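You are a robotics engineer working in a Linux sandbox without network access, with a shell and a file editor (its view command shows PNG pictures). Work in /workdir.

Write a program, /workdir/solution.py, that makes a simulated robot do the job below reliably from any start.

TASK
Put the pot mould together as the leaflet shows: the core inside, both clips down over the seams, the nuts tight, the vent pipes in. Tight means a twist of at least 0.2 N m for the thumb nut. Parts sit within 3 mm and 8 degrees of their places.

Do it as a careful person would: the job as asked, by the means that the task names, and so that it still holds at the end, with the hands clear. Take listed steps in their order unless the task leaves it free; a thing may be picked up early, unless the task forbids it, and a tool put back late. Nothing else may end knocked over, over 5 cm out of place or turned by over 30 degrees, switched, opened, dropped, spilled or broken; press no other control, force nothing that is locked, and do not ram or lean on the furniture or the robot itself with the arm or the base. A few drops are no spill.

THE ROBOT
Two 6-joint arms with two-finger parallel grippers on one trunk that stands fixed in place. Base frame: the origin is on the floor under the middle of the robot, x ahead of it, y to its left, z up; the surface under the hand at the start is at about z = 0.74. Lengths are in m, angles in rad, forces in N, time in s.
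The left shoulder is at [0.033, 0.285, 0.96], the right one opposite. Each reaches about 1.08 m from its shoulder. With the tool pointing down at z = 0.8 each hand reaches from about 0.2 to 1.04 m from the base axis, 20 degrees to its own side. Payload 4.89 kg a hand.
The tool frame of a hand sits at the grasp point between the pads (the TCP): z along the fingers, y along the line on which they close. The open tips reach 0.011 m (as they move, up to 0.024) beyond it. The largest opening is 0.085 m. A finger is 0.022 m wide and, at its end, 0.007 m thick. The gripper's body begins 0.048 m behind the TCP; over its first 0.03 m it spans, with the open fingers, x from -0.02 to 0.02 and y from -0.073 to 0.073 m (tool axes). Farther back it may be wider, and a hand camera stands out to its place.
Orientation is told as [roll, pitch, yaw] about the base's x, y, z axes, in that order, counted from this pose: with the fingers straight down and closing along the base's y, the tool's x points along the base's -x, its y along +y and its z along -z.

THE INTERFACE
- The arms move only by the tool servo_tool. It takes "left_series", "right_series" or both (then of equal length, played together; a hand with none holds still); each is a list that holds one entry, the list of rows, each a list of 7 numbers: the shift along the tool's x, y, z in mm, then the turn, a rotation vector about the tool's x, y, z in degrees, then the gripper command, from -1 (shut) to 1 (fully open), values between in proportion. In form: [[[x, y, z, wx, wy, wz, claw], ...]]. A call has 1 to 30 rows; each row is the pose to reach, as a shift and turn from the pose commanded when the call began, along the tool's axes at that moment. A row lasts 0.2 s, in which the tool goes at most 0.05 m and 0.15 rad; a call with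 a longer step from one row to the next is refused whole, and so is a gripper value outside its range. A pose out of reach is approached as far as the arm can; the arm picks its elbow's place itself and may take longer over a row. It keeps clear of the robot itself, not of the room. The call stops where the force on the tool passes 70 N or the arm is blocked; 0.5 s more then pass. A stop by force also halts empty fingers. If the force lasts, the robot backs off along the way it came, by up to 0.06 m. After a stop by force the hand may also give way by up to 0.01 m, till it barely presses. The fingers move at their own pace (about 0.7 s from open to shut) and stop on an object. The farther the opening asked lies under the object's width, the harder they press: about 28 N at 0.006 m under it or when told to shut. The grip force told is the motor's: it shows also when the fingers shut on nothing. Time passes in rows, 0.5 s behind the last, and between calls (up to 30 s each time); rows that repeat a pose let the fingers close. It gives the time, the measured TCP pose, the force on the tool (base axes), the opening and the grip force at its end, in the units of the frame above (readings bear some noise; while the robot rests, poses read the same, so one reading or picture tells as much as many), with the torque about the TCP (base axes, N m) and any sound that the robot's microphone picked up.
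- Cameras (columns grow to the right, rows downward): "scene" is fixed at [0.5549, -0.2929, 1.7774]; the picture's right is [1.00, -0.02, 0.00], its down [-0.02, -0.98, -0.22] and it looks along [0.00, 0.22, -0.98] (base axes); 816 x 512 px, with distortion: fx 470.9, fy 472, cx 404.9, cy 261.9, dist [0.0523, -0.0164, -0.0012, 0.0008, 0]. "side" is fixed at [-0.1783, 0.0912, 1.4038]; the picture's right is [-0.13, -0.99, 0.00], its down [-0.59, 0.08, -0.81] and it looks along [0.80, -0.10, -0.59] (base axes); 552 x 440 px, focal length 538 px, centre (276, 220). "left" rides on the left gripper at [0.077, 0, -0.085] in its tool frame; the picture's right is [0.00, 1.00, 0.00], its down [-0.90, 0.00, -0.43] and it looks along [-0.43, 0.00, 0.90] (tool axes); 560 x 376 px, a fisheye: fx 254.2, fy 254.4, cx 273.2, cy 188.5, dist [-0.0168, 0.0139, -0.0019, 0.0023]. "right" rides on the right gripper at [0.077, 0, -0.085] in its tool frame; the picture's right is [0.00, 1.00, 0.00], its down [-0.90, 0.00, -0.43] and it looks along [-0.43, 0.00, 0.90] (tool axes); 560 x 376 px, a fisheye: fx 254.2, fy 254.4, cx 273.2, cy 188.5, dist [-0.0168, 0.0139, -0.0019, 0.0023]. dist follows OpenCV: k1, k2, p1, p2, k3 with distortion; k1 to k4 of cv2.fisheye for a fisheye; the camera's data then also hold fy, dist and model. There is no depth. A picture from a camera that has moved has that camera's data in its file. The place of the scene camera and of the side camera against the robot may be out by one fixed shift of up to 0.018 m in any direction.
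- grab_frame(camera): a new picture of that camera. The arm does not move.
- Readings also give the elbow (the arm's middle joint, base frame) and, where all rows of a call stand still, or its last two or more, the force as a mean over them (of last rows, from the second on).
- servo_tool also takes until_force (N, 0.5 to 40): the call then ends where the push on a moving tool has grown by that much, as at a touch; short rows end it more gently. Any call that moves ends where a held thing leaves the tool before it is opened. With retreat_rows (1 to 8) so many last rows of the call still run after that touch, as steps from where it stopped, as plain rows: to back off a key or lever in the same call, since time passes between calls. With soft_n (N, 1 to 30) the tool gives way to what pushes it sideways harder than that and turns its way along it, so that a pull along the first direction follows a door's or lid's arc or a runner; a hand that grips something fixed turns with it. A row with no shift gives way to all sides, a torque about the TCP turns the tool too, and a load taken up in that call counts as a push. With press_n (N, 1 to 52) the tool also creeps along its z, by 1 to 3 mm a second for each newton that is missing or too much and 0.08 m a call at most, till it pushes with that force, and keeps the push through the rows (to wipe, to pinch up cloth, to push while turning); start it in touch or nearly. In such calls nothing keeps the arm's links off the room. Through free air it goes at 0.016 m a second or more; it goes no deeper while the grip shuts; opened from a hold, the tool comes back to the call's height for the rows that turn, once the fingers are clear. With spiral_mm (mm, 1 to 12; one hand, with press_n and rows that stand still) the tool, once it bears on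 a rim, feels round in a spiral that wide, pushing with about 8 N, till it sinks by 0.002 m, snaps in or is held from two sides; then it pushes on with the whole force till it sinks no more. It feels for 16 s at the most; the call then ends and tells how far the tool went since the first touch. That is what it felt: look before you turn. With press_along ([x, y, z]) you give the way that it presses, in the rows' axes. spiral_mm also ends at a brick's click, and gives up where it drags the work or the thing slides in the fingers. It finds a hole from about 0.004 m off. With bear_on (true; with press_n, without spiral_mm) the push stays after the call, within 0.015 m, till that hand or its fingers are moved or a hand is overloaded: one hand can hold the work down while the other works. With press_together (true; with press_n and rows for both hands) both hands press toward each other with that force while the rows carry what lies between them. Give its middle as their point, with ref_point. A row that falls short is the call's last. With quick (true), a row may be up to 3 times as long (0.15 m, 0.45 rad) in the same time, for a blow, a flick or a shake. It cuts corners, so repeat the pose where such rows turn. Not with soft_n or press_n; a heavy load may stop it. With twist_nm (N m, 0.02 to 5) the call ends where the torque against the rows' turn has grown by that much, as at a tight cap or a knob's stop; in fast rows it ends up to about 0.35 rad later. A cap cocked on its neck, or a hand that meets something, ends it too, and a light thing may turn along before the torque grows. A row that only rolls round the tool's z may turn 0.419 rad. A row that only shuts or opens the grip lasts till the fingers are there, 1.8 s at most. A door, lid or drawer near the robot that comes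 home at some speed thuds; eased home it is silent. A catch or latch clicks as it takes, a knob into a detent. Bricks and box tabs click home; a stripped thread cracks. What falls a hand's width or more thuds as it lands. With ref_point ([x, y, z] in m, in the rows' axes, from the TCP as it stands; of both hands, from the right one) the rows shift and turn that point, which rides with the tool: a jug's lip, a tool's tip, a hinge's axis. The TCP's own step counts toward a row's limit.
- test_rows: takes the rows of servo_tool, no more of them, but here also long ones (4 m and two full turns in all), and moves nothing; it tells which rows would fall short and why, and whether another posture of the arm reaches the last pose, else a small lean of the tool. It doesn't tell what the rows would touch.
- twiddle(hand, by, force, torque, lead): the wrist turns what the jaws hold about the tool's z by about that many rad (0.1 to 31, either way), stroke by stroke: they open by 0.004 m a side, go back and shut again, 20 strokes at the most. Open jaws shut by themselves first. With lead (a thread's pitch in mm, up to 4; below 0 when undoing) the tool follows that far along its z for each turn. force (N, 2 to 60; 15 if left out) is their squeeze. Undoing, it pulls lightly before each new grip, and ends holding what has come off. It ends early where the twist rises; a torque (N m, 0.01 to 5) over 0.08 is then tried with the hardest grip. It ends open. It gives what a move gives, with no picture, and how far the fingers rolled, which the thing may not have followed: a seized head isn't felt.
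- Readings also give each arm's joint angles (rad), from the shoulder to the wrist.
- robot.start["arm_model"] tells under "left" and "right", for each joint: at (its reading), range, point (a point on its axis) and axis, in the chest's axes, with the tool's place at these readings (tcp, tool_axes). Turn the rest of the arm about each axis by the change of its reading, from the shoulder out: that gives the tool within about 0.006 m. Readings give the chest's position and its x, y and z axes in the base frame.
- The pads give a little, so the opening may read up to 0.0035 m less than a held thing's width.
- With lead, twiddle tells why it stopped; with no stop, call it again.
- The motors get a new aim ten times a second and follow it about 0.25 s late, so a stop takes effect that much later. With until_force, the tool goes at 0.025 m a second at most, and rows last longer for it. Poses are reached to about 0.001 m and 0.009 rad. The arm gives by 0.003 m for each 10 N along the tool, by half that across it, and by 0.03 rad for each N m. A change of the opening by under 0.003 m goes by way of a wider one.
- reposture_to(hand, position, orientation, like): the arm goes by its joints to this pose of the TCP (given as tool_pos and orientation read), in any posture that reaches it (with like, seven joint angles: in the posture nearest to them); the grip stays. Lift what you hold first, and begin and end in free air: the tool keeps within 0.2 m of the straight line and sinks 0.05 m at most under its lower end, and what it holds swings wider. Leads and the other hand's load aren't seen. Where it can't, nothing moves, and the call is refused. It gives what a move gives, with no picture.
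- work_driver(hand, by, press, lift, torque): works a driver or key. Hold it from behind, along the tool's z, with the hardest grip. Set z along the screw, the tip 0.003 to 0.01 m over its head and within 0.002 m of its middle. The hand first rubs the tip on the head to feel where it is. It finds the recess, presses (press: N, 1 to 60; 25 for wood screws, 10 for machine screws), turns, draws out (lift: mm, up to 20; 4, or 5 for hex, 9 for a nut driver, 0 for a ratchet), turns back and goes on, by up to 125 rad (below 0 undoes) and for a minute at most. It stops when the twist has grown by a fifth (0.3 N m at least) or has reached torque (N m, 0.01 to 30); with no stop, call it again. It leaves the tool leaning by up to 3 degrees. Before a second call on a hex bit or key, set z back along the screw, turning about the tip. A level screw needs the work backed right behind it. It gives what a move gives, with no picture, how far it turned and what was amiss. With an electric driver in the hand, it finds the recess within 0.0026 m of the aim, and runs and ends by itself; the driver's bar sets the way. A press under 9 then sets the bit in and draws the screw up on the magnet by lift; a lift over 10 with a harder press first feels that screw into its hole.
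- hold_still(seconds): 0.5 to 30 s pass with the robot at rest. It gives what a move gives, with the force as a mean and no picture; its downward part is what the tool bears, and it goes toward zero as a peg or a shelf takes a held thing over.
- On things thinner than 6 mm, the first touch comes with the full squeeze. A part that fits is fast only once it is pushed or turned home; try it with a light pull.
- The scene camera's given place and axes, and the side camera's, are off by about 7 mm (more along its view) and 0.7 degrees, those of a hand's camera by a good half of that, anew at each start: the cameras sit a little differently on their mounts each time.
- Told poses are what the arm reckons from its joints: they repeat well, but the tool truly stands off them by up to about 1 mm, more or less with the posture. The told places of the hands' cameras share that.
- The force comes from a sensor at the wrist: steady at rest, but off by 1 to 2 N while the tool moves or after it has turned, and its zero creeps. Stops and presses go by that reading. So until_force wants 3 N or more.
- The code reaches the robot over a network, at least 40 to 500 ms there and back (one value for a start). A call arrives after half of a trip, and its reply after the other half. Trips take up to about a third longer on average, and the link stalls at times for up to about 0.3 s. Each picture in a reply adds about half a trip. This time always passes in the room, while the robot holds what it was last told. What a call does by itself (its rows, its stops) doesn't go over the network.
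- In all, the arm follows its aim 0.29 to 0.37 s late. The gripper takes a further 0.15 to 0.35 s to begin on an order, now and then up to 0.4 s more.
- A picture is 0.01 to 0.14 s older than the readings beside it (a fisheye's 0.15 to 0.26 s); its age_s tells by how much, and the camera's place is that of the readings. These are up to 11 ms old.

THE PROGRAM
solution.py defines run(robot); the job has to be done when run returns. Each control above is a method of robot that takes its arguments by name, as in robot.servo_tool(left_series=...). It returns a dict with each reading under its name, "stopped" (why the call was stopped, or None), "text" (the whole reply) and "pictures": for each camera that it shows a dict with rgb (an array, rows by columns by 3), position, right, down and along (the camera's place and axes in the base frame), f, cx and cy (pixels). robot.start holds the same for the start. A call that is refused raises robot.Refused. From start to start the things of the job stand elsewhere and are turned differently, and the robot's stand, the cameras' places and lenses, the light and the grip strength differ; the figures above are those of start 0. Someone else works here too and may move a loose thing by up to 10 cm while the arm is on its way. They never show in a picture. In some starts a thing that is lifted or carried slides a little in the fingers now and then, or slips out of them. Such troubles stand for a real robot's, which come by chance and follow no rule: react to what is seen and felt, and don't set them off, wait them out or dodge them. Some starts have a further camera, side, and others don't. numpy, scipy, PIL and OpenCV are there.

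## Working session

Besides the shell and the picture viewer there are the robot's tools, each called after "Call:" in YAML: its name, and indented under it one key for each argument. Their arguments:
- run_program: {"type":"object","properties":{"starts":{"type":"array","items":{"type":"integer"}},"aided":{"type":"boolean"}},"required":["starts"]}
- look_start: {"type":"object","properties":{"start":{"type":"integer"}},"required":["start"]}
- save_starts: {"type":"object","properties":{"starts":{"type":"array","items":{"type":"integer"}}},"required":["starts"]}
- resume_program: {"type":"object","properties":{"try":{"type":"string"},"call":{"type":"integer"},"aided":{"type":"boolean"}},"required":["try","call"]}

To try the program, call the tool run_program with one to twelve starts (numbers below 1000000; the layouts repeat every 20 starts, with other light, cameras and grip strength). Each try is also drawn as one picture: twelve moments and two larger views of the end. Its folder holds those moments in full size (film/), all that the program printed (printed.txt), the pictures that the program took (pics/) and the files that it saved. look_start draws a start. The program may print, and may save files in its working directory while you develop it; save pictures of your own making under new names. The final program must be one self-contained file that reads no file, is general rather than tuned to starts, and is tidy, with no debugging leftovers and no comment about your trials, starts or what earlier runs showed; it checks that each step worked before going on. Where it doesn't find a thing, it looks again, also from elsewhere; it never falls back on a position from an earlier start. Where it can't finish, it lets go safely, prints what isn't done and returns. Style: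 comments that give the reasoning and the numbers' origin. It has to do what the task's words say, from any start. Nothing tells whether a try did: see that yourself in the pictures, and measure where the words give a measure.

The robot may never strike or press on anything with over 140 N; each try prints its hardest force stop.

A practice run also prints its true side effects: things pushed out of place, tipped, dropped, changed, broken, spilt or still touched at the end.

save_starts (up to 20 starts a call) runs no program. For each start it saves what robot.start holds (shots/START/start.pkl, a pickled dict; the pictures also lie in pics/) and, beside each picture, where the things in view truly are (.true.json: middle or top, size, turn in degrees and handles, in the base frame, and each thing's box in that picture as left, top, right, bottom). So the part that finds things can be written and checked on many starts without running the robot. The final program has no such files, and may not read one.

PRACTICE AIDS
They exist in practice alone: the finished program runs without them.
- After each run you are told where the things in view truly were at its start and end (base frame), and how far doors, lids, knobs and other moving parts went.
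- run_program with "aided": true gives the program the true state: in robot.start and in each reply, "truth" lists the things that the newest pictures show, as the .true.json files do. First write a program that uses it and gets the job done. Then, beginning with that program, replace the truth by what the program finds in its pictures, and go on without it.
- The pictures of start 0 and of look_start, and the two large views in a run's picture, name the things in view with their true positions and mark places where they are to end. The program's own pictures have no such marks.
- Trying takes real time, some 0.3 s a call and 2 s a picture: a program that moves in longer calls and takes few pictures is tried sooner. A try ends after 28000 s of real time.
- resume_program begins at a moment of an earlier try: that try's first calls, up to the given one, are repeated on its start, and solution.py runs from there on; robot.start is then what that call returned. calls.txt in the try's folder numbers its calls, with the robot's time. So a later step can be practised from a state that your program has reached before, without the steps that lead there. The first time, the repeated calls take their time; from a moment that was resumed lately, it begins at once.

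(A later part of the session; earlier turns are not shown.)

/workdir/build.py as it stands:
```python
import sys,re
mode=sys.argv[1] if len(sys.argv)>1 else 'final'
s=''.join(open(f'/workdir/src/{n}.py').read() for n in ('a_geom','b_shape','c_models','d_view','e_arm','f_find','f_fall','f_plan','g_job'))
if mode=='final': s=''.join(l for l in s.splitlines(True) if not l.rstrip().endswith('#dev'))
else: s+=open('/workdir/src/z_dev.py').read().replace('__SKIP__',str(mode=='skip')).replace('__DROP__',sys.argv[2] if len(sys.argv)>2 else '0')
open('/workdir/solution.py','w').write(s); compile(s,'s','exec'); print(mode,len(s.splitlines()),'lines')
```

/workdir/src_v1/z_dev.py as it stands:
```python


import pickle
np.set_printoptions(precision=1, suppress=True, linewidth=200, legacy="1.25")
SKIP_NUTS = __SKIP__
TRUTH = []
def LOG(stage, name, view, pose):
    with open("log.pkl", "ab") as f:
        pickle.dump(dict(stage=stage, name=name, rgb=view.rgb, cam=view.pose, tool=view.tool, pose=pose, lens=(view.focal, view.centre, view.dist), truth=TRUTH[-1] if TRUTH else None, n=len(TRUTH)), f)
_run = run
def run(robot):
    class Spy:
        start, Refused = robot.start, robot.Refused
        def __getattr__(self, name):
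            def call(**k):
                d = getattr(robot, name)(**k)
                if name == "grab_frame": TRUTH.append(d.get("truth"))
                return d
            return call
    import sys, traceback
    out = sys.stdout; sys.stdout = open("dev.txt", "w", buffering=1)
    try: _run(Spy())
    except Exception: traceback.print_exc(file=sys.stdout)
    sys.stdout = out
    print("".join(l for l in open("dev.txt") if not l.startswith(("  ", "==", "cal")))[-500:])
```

```bash
cd /workdir && sed -n 1,260p src/g_job.py
```

```text
# ---------------------------------------------------------------- the job

HIGH = TABLE + 300  # TCP height at which the hand passes over the leaflet, which is 265 mm tall
TIGHT = 0.35  # N m; the task asks for 0.2, and the wrist's reading is off by up to 0.1
PITCH = 1.25  # mm, of an M8 thread: the studs are 8 mm thick


def meet(views, things):
    """Where the rays to one thing in two pictures cross, and by how much they miss each other."""
    eyes = [place_of(view.pose) for view in views]
    rays = [unit(thing.middle() - eye) for thing, eye in zip(things, eyes)]
    lengths = np.linalg.lstsq(np.c_[rays[0], -rays[1]], eyes[1] - eyes[0], rcond=None)[0]
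    first, second = (eye + ray * length for eye, ray, length in zip(eyes, rays, lengths))
    return (first + second) / 2, norm(first - second)


class Job:
    def __init__(self, robot):
        self.robot, self.bench = robot, Bench()
        self.arms = [Arm(robot, "left"), Arm(robot, "right")]
        self.arm = None  # the one at work; the other is parked
        self.hold = None  # the part in its fingers
        self.astray = None  # where the part being worked on was last known, once it may lie anyhow
        self.misses = []  # poses of the tool from which it could not be taken

    # ------------------------------------------------------------ getting about

    def rise_and_go(self, *targets):
        self.arm.go(self.arm.level(self.arm.aim, HIGH - 60), *targets)

    def use(self, arm):
        """Parks the arm at work beside the table, and goes on with this one."""
        if self.arm not in (None, arm):
            self.arm.go(self.arm.level(self.arm.aim, HIGH), upright(280, self.arm.side * 600, HIGH, 0))
        self.arm = arm

    def use_for(self, place):
        """Changes arms if this place is far off, or across the trunk."""
        arm = self.arm
        if arm is None or norm(place[:2] - arm.root) > 720 or place[1] * arm.side < 150 - 0.7 * place[0]:
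            self.use(min(self.arms, key=lambda other: norm(place[:2] - other.root)))
        self.arm.claw = 1.0

    def look_down(self, place):
        """Two pictures from over the leaflet's height, 80 mm apart, keeping off the wall behind the table."""
        spot, views = place[:2] - (50, 0), []
        for way in arc(1, -0.8, 0.8):
            spot = spot - way * max(0, (spot - self.bench.base[:2, 3]) @ way - 200)
        self.use_for(spot)
        for aside in np.array([40, -40]) * math.copysign(1, self.arm.aim[1, 3] - spot[1]):
            self.rise_and_go(upright(max(spot[0], 260), spot[1] + aside, HIGH, 0))
            views.append(self.arm.look())
        _, match, count = locate(views[1], self.bench.mould(), (2, 2, 0.02))
        print("   high base", round(match, 2), count)  #dev
        if match < 0.3 and count > 600:
            self.find_base()
        self.bench.note(views[1])
        return views

    def look_round(self, place):
        """Four pictures of a place, from all sides."""
        self.use_for(place)
        arm, views = self.arm, []
        height = max(place[2] + 120, self.bench.top_near(place, 170) + 45)
        for yaw in (2.2, 0.7, -0.7, -2.2):
            go = arm.go if views else self.rise_and_go
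            go(upright(*place[:2], height, arm.heading(place) + yaw) @ shift(40))
            views.append(arm.look())
            LOG("round", "core", views[-1], self.bench.base)  #dev
        if norm(place[:2] - self.bench.base[:2, 3]) < 150:
            self.follow_base(views[1])
        return views

    # ------------------------------------------------------------ the base and the cameras

    def overview(self):
        """Looks through the fixed camera with both arms out of its way."""
        self.use(None)
        view = View(self.robot.grab_frame(camera="scene")["pictures"]["scene"])
        if self.bench.base is None:
            self.bench.base = self.base_in(view)
        if self.bench.base is not None:
            self.bench.note(view)

    def base_in(self, view):
        """The base's pose if this picture shows it. Other things' outlines score up to 0.9."""
        fitted, found = self.bench.fitted, []
        for score, guess in base_sightings(view):
            # What is on the base may differ between its two ends.
            for pose in (guess, guess @ turn(z=math.pi))[:2 if fitted else 1]:
                bodies = [(BASE, pose)] + [(kind.shape, pose @ seat) for kind, seat in fitted]
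                pose, match, count = locate(view, bodies, (4, 4, 0.04), (4, 3, 2, 1.5, 1.5))
                found.append(((score + match) * (count > 300), pose))
        score, pose = ranked(found)[-1]
        return pose if score > 0.92 else None

    def find_base(self):
        """Looks for the base from on high: first where it was, then all over the work area."""
        spots = [(x, y) for x in (560, 380) for y in (0, 170, -170)]
        for x, y in spots if self.bench.base is None else [self.bench.base[:2, 3]] + spots:
            self.rise_and_go(upright(x - 30, y, HIGH, 0))
            pose = self.base_in(self.arm.look())
            if pose is not None:
                self.bench.base = pose
                return
        raise Trouble("the mould's base is not to be seen")

    def follow_base(self, view):
        """Measures the base anew in a close picture; it shifts a little as parts go on."""
        pose, match, count = locate(view, self.bench.mould(), (2, 2, 0.02), (6, 4, 3, 2, 1.5, 1.5))
        print("   base", (place_of(pose) - place_of(self.bench.base))[:2], round(match, 2), count)  #dev
        if match < 0.4 or count < 100:
            return False
        self.bench.base = pose
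        return True

    def calibrate(self):
        """Finds how the hand's camera sits on its mount, from four views round the base."""
        arm = self.arm
        for _ in range(3):
            self.find_base()
            base, middle, views, poses = self.bench.base, place_of(self.bench.base), [], []
            for yaw, height, back in ((0.6, 220, -20), (1.9, 130, 10), (-0.6, 120, 0), (-1.9, 160, 10)):
                arm.go(upright(*middle[:2], TABLE + height, arm.heading(middle) + yaw) @ shift(-back))
                views.append(arm.look())
                poses.append(locate(views[-1], [(BASE, base)], (8, 8, 0.05), (14, 12, 10, 7, 5, 3, 2))[0])
            points = BASE.corners[::7]

            def misses(x):
                return np.concatenate([x[:6] / (0.8, 0.8, 0.8, 0.0012, 0.0012, 0.0012)] + [
                    (view.lens(carry(inv(view.told @ nudge(x[:6])) @ flat(base, x[6:]), points))
                     - view.pixels(carry(pose, points))).ravel() for view, pose in zip(views, poses)])

            # The four separate fits give a first guess; then all edges are fitted at once.
            x = least_squares(misses, np.zeros(9), x_scale=(1, 1, 1, 0.01, 0.01, 0.01, 1, 1, 0.01)).x
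            mount, base = nudge(x[:6]), flat(base, x[6:])
            x, match, _ = fit(
                lambda x: [(view, view.told @ mount @ nudge(x[:6]), [(BASE, flat(base, x[6:]))]) for view in views],
                (3, 3, 4, 0.006, 0.006, 0.006, 2, 2, 0.02), (6, 5, 4, 3, 2, 2, 1.5, 1.5))
            print("cal", arm.name, place_of(mount @ nudge(x[:6])), turn_of(mount @ nudge(x[:6])) * 1000, round(match, 2))  #dev
            if match > 0.55:
                arm.mount, self.bench.base = mount @ nudge(x[:6]), flat(base, x[6:])
                return
        raise Trouble(f"the {arm.name} camera's pictures of the base do not agree")

    # ------------------------------------------------------------ finding a part

    def leads(self, kind):
        """Places worth a look, each with whether a fallen part is to be looked for there too."""
        def known():
            while things := [thing for thing in self.bench.loose if thing.kind is kind]:
                best = max(things, key=lambda thing: thing.score)
                self.bench.loose.remove(best)
                yield best.middle(), False

        if self.astray is not None:
            yield self.astray, True
        yield from itertools.islice(known(), 3)
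        self.overview()
        yield from itertools.islice(known(), 3)
        for x, y in ((0, 0), (-200, 0), (-150, 280), (100, 280), (100, -280), (-150, -280)):
            yield place_of(self.bench.base) + (x, y, 0), True

    def find(self, kind):
        """A part that is still to be fitted. One that went astray comes first, as it may lie in the way."""
        if self.astray is not None:
            place = np.r_[self.astray[:2], TABLE + 80]
            self.bench.forget(kind, self.astray, 25)
            if part := self.fallen(kind, self.look_round(place), place):
                return part
        for lead, fallen in self.leads(kind):
            views = self.look_down(lead)
            part = self.standing(kind, views, lead)
            if part and self.astray is not None:
                part = self.study(kind, part.middle()) or part
            if fallen and not part:
                self.bench.forget(kind, lead, 300)
                part = self.fallen(kind, views, lead)
            if part:
                return part
        raise Trouble(f"no loose {kind.name} is to be seen")

    def standing(self, kind, views, near):
        """The nearest standing part. Two pictures must agree on its height, which a drawing on the leaflet fails."""
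        parts = []
        for first, second in itertools.product(*(self.bench.spot(view, kind, near, 280) for view in views)):
            point, miss = meet(views, (first, second))
            if miss < 8 and abs(point[2] - second.middle()[2]) < 22 and first.score + second.score > 1.2:
                parts.append((norm(second.middle() - near), second))
        for _, part in ranked(parts):
            self.bench.forget(kind, part.middle(), 15)
            if self.examine(part, views[1], (5, 3, 2, 1.5)) > 0.45:
                self.bench.homes.append(part.middle()[:2])
                return part
        return None

    def fallen(self, kind, views, near):
        """A part that lies anyhow, other than the known ones. The trunk reaches to about x = 200."""
        for peak in Votes(kind, views, self.bench.bodies()).peaks(near, 260):
            known = any(thing.kind is kind and norm(thing.middle() - peak) < 25 for thing in self.bench.loose)
            if not known and peak[0] > 230 and self.bench.behind(peak) < 300 and (part := self.study(kind, peak)):
                return part
        return None

    def study(self, kind, place):
        views = self.look_round(place)
        for view in views:
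            view.screens += self.bench.bodies()
        return Votes(kind, views, self.bench.bodies()).part(place)

    def examine(self, part, view, reaches):
        """Fits each guess of how the part stands to the picture, and tells how well the best one matches."""
        kind, fits, screens = part.kind, [], view.screens
        view.screens = screens + [thing.body() for thing in self.bench.loose]
        for guess in part.guesses:
            pose, match, count = locate(view, [(kind.shape, guess)], (3, 3, 1e-4 if kind.is_round else 0.1), reaches)
            fits.append((-match * math.sqrt(count), (match, pose)))
        matches, part.guesses = zip(*(option for _, option in ranked(fits)))
        part.pose = part.guesses[0]
        share = colour_share([view], kind, part.pose)
        view.screens = screens
        print("   examine", part.middle(), [round(m, 2) for m in matches], round(share, 2))  #dev
        return matches[0] * (share > 0.45)

    # ------------------------------------------------------------ picking up

    def hover(self, part, tool):
        """The pose from which the hand comes along its fingers to the part, 40 mm over all that is near."""
        top = max(self.bench.top_near(place_of(tool), 85), carry(part.pose, part.kind.shape.corners)[:, 2].max())
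        return tool @ shift(z=(top + 40 - tool[2, 3]) / tool[2, 2])

    def plan(self, part):
        bench, arm = self.bench, self.arm
        if not part.studied:
            return bench.fittings(sorted(self.arms, key=lambda other: other is not arm), part)[0]
        moves = itertools.chain(bench.fittings([arm], part) if tilt_of(part.pose) < 0.35 else (),
                                bench.rescues(arm, part) if bench.seat_of(part) is None else ())
        for move in itertools.islice(moves, 90):
            tool = move.start @ move.grip
            end = (move.rest if move.seat is None else bench.base @ move.seat) @ move.grip
            hover = self.hover(part, tool)
            way = arm.level(hover, HIGH - 60), hover, tool, shift(z=60) @ tool, shift(z=60) @ end, end, end @ shift(z=-60)
            if not any(close(tool, missed, 6, 0.2) for missed in self.misses) and arm.reaches(*way):
                print("   move", "seat" if move.seat is not None else (place_of(move.rest), round(math.degrees(tilt_of(move.rest)))), place_of(move.grip), move.width, "leans", round(math.degrees(tilt_of(tool @ DOWN))), round(math.degrees(tilt_of(end @ DOWN))))  #dev
                return move
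        self.misses = []
        bench.loose.append(part)
        raise Trouble(f"the {part.kind.name} lies where the fingers cannot take it")

    def approach(self, part):
        """Brings the open hand over the part, makes sure that it is there, and returns the move to make."""
        for _ in range(3):
            move = self.plan(part)
            arm, hover = move.arm, self.hover(part, move.start @ move.grip)
            if arm is self.arm and close(hover, arm.aim, 15, 0.4) and not part.studied:
                break
            self.use(arm)
            arm.claw = claw_for(move.width + OPEN)
```

```bash
cd /workdir && sed -n 260,500p src/g_job.py; ls runs/012_start52; cat sm.py
```

```text
            arm.claw = claw_for(move.width + OPEN)
            if norm((hover - arm.aim)[:2, 3]) > 15 or part.studied:
                self.rise_and_go(arm.level(hover, HIGH - 60), hover)
            else:
                arm.go(hover)
            if part.studied:
                break
            if self.examine(part, arm.look(), (8, 5, 3, 2, 1.5, 1.5)) < 0.62:
                raise Trouble(f"the {part.kind.name} does not stand as it seemed to")
        return move

    def pick(self, part, move):
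        """Takes hold of the part and measures how it sits in the fingers."""
        arm, kind = self.arm, part.kind
        part.pose = move.start
        tool = move.start @ move.grip @ shift(y=-arm.off_centre)
        arm.go(self.hover(part, tool))
        self.misses.append(tool)
        if arm.touch(tool, 6):
            if not close(arm.aim, tool, 2.5, 0.05):
                raise Trouble(f"the fingers met something on their way to the {kind.name}")
            arm.go(shift(z=1) @ arm.aim)
        arm.grip(0)
        if abs(arm.width() - move.width) > 3.5:
            raise Trouble(f"the fingers did not close on the {kind.name}")
        self.misses.pop()
        view = arm.look()
        part.pose, match, _ = locate(view, [part.body()], (1, 1, 0.02), (4, 3, 2, 1.5))
        self.hold = Hold(view, part, arm.width())
        if not part.studied:
            arm.off_centre = carry(self.hold.pose, place_of(move.grip))[1]
        print("   held", place_of(self.hold.pose), round(match, 2), "w", round(arm.width(), 1))  #dev
        LOG("shut", kind.name, view, self.hold.pose)  #dev

    def holding(self):
        return self.hold is not None and abs(self.arm.width() - self.hold.width) < 4

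    def travel(self, target):
        load = carry(self.hold.pose, self.hold.part.kind.shape.outside[::3])
        self.arm.go(*self.bench.route(self.arm, target, load), step=20, halts=False)

    def let_go(self):
        """Opens the fingers and draws them back; the part is then to be looked for where they were."""
        arm, hold = self.arm, self.hold
        if hold:
            self.hold, self.astray = None, carry(arm.aim @ hold.pose, hold.part.kind.shape.middle)
        arm.grip((hold.width if hold else arm.width()) + OPEN)
        arm.go(arm.aim @ shift(z=-60), step=20)

    def set_down(self, rest):
        """Lowers the part to this pose by feel."""
        arm, tool = self.arm, rest @ inv(self.hold.pose)
        self.travel(tool)
        met = arm.touch(shift(z=-12) @ tool, 4)
        if met and self.hold.part.kind.shape is PIPE and tilt_of(rest) < 0.3 and arm.aim[2, 3] > tool[2, 3] + 3:
            arm.press(8, spiral_mm=4)  # it has missed its hole in the rack

    # ------------------------------------------------------------ fitting

    def goal(self, seat):
        """The tool's pose with the part in its seat. Pipes go by the plate, which has play on the studs."""
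        if self.hold.part.kind.shape is PIPE:
            plate = next(pose for kind, pose in self.bench.fitted if kind.shape is PLATE)
            seat = shift(*plate[:2, 3]) @ turn(z=wrap(2 * yaw_of(plate)) / 2) @ seat
        return self.bench.base @ seat @ inv(self.hold.pose)

    def sight(self, wary):
        """Measures the held part and the mould in one picture. False if the mould is not where it was."""
        kind, view = self.hold.part.kind, self.arm.look()
        if not self.holding():
            raise Trouble(f"the {kind.name} slipped out of the fingers")
        # A black pipe shows too little against dark things to be doubted for that.
        if not self.hold.follow(view) and wary and kind.shape is not PIPE:
            raise Trouble(f"the {kind.name} has shifted in the fingers")
        LOG("hover", kind.name, view, self.hold.pose)  #dev
        view.screens.append((kind.shape, view.tool @ self.hold.pose))
        return self.follow_base(view)

    def insert(self, seat, wary):
        """Brings the part over its seat and lowers it till it stands there."""
        arm, kind = self.arm, self.hold.part.kind
        rest = THREAD if kind.shape is NUT else 0
        depth = kind.entry - seat[2, 3]
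        self.travel(self.goal(seat))
        for _ in range(4):
            if not self.sight(wary):
                self.find_base()
                arm.go(at_height(self.goal(seat), HIGH - 60))
                self.travel(self.goal(seat))
                continue
            above = max(arm.aim[2, 3], self.goal(seat)[2, 3] + depth + 12)
            if arm.aim[2, 3] > self.goal(seat)[2, 3] + depth + 34:
                # A second look from nearer halves the error.
                arm.go(at_height(self.goal(seat), arm.aim[2, 3]))
                if arm.touch(shift(z=depth + 10) @ self.goal(seat), 6):
                    arm.go(at_height(arm.aim, above))
                    continue
                self.sight(wary)
            goal = shift(z=rest) @ self.goal(seat)
            arm.go(at_height(goal, max(arm.aim[2, 3], goal[2, 3] + depth - rest + 5)))
            arm.touch(shift(z=-3) @ goal, 6)
            print("   down", place_of(arm.pose()) - place_of(goal))  #dev
            # A half meets two things in turn, its stud and the core or the other half.
            for _ in range(3):
                if arm.pose()[2, 3] - goal[2, 3] > 2.5 and norm((arm.pose() - goal)[:2, 3]) < 4:
                    arm.press(10, spiral_mm=3.5)
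                    print("   spiral", place_of(arm.pose()) - place_of(goal), arm.reply["stopped"][-90:-45] if arm.reply["stopped"] else None)  #dev
            if arm.pose()[2, 3] - goal[2, 3] < 2.5 and norm((arm.pose() - goal)[:2, 3]) < 4.5:
                if not rest:
                    arm.press(10)
                    print("   press", place_of(arm.pose()) - place_of(goal))  #dev
                if arm.pose()[2, 3] - goal[2, 3] > -4:
                    return
            arm.go(at_height(arm.aim, above), step=10)
        raise Trouble(f"the {kind.name} does not go into its place")

    def tighten(self, again):
        """Runs the nut down its stud till the twist at the wrist has risen to TIGHT."""
        arm = self.arm
        if SKIP_NUTS: return  #dev
        if again:  # half a turn back frees a thread that has started askew
            arm.reply = self.robot.twiddle(hand=arm.name, by=-math.pi, force=15, lead=-PITCH)
        for _ in range(6):
            arm.reply = self.robot.twiddle(hand=arm.name, by=31, force=15, torque=TIGHT, lead=PITCH)
            arm.aim = arm.pose()
            print("   twiddle", place_of(arm.aim), arm.reply["stopped"], [l for l in arm.reply["text"].split("\n") if "roll" in l or "strokes" in l])  #dev
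            if "rose to the torque" in arm.reply["text"]:
                return
        raise Trouble("the nut does not get tight")

    def confirm(self, kind, seat):
        """Checks in a picture that the part has stayed in its seat."""
        bench, view = self.bench, self.arm.look()
        view.screens.append((kind.shape, bench.base @ seat))
        self.follow_base(view)
        view.screens[-1:] = bench.mould()
        if SKIP_NUTS and kind.shape is NUT: seat = shift(z=THREAD) @ seat  #dev
        x, match, _ = fit(lambda x: [(view, view.pose, [(kind.shape, bench.base @ seat @ nudge((*x[:3], 0, 0, x[3])))])],
                          (1, 1, 0.5, 1e-4 if kind.is_round else 0.03), (5, 3, 2, 1.5, 1.5))
        pose = seat @ nudge((*x[:2], 0, 0, 0, x[3]))
        share = colour_share([view], kind, bench.base @ pose)
        print("   after", x, round(match, 2), round(share, 2))  #dev
        LOG("after", kind.name, view, bench.base @ pose)  #dev
        if match < 0.5 or share < 0.4 or norm(x[:3]) > 3:
            raise Trouble(f"the {kind.name} does not seem to be in its place")
        bench.fitted.append((kind, pose))

    def attempt(self, kind, wary):
        """Finds a part and moves it: into its seat (True), or to where it can be taken better."""
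        part = self.find(kind)
        self.astray = part.middle()
        seat = self.bench.seat_of(part)
        if seat is not None and kind.shape is not NUT:
            self.bench.fitted.append((kind, seat))
            return True
        move = self.approach(part)
        self.pick(part, move)
        # A fallen part may be caught under something; none weighs over 2 N.
        if part.studied and seat is None and self.arm.touch(shift(z=15) @ self.arm.aim, 8):
            self.misses.append(move.start @ move.grip)
            self.let_go()
            raise Trouble(f"the {kind.name} is stuck")
        if move.seat is None:
            self.set_down(move.rest)
            self.let_go()
            return False
        if seat is None:
            self.insert(move.seat, wary)
        if kind.shape is NUT:
            self.tighten(again=seat is not None)
        self.let_go()
        self.confirm(kind, move.seat if seat is None else seat)
        return True

    def recover(self):
        """Sets a part that is still held down where it came from, opens and backs off."""
        with contextlib.suppress(Trouble):
            if self.holding():
                self.set_down(self.hold.part.pose)
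        with contextlib.suppress(Trouble):
            if self.hold or self.arm and self.arm.aim[2, 3] < HIGH - 70:
                self.let_go()

    def fit_part(self, kind, astray=None):
        self.astray, self.misses = astray, []
        for count in range(12):
            print("==", kind.name, "t", round(max(a.reply["time"] for a in self.arms)))  #dev
            try:
                if self.attempt(kind, wary=count % 3 < 2):
                    return
            except Trouble as trouble:
                print(f"Trying again: {trouble}.")
                self.recover()
        raise Trouble(f"a {kind.name} could not be fitted")

    def check_pipes(self):
        """The pipes only stand in their holes, so they are looked at once more, and put back if need be."""
        bench = self.bench
        views = self.look_round(place_of(bench.base) + (0, 0, 80))
        for kind, pose in bench.fitted[-2:]:
            others = [body for body in bench.mould() if body[0] is not PIPE]
            print("   audit", round(colour_share(views, kind, bench.base @ pose, others), 2))  #dev
            if colour_share(views, kind, bench.base @ pose, others) < 0.6:
                bench.fitted = [entry for entry in bench.fitted if entry[1] is not pose]
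                self.fit_part(kind, place_of(bench.base @ pose))

    def do(self):
        for arm in self.arms:
            self.use(arm)
        self.overview()
        unseen = self.bench.base is None
        for arm in self.arms[::-1]:
            self.use(arm)
            self.calibrate()
        if unseen:
            self.overview()
        for kind in STEPS:
            for _ in range(kind.count):
                self.fit_part(kind)
        self.check_pipes()


def run(robot):
    job = Job(robot)
    try:
        job.do()
    except (Trouble, robot.Refused) as trouble:
        missing = ", ".join(kind.name for kind in filter(job.bench.missing, STEPS))
        print(f"Stopped: {trouble}. Not done: {missing or 'the last check'}.")
    try:
        if job.hold:
            job.recover()
        job.use(None)
    except (Trouble, robot.Refused) as trouble:
        print(f"The arm could not be parked: {trouble}.")
calls.txt
film
film.png
pics
printed.txt
solution.py
import sys,re
# compact view of dev.txt
keep=sys.argv[2].split(',') if len(sys.argv)>2 else None
out=[]
for l in open(sys.argv[1]+'/dev.txt'):
    l=re.sub(r'\s+',' ',l.strip()).replace('[ ','[').replace(' ]',']').replace(', ',',').replace('it sank and bears again,or is held from two sides','sank')
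    w=l.split(' ')[0]
    if w in('pair','plan') and not keep: continue
    if keep and w not in keep and w not in('==','Trying','Stopped:'): continue
    if w=='examine' and not keep: m=re.findall(r'\(([^)]*)\)',l); l='ex '+' '.join(','.join(x.split(',')[:3]) for x in m[:2])+' c'+l.split(' ')[-1]
    out.append(('\n' if w in('==','Trying') else '| ')+l)
print(' '.join(out))
```

```bash
cd /workdir && cat runs/012_start52/printed.txt | head -40; cat runs/012_start52/calls.txt | head; wc -l solution.py; python3 build.py skip 0.5
```

```text
   plan [4.7, 5.4]
wrist -2.2673083513812484 -1.063997670398832 1.8822008667095993
test_rows ['left hand would fall short: row 10, 11, 12 (row 10: joint 6 at its end (1 is at the shoulder); short by 0.016 m and 1.955 rad; another posture of the arm reaches the last pose)'] [None, None]
False
wrist -2.2673083513812484 2.077594983190961 -1.2593917868801938
test_rows ['left hand would fall short: row 5, 6, 7, 8, 9, 10 (row 5: joint 6 at its end (1 is at the shoulder); short by 0.01 m and 1.937 rad; another posture of the arm reaches the last pose)'] [None, None]
False
54 -0.21452447752515047
servo_tool ['right hand out of reach, approached as far as the arm can: row 21 (row 21: joint 3 at its end (1 is at the shoulder); short by 0.008 m and 0.017 rad)'] [[-1.176, -0.599, 0.0, 2.243, 1.642, 1.573, -1.175], [0.454, 1.236, 0.0, 0.021, 0.471, 1.45, 0.115]]
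servo_tool ['right hand out of reach, approached as far as the arm can: row 1 (row 1: joint 3 at its end (1 is at the shoulder); short by 0.007 m and 0.017 rad)'] [[-1.175, -0.599, 0.0, 2.243, 1.642, 1.573, -1.175], [0.454, 1.237, 0.0, 0.019, 0.471, 1.449, 0.115]]
servo_tool ['right hand out of reach, approached as far as the arm can: row 1 (row 1: joint 3 at its end (1 is at the shoulder); short by 0.007 m and 0.017 rad)'] [[-1.175, -0.599, 0.0, 2.243, 1.642, 1.573, -1.175], [0.454, 1.232, 0.0, 0.033, 0.48, 1.447, 0.117]]
the right hand did not arrive: it fell short [594.9  23.8 979. ] [0.  0.8 0.3]
53
1 2.7 s servo_tool
2 7.0 s servo_tool
3 11.6 s servo_tool
4 11.7 s test_rows
5 11.8 s test_rows
6 17.1 s servo_tool
7 22.3 s servo_tool
8 23.2 s servo_tool
9 24.1 s servo_tool
10 27.6 s servo_tool
1738 solution.py
skip 1721 lines
```

```bash
cd /workdir && python3 build.py full 0 && timeout 400 python3 mock.py 3 2>&1 | tail -15
```

```text
full 1721 lines
   examine [ 435.1 -360.1  778.5] [0.95] 1.0
   plan [8.3, 8.3, 16.7, 16.7]
   held [-0.  -0.1 57. ] 0.84 w 11.3
   in hand [-0.1 -0.   0.1] -0.1 0.99
   base [-0.2 -0.1] 0.76 1779
   in hand [-0.1 -0.   0.1] -0.1 0.95
   base [ 0.1 -0. ] 0.75 1637
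   down [-0.  -0.  -0.3]
   press [-0.  -0.  -0.3]
   base [-0.1  0.2] 0.75 1809
   after [-0.5  0.1  0.4  0. ] 0.94 1.0
   base [ 0.2 -0.1] 0.83 2151
   audit 1.0
   audit 1.0
MOCK t 779 crashes [] [('core', (0, 0, 18), 1.0), ('half', (0, 0, 14), 1.0), ('clip', (0, 57, 14), 1.0), ('half', (0, 0, 14), 1.0), ('clip', (-1, -56, 14), 1.0), ('plate', (-1, 0, 64), 1.0), ('pipe', (0, 30, 64), 1.0), ('pipe', (-1, -30, 64), 1.0), ('nut', (-60, 0, 72), 1.0), ('nut', (59, 0, 72), 1.0)]
```

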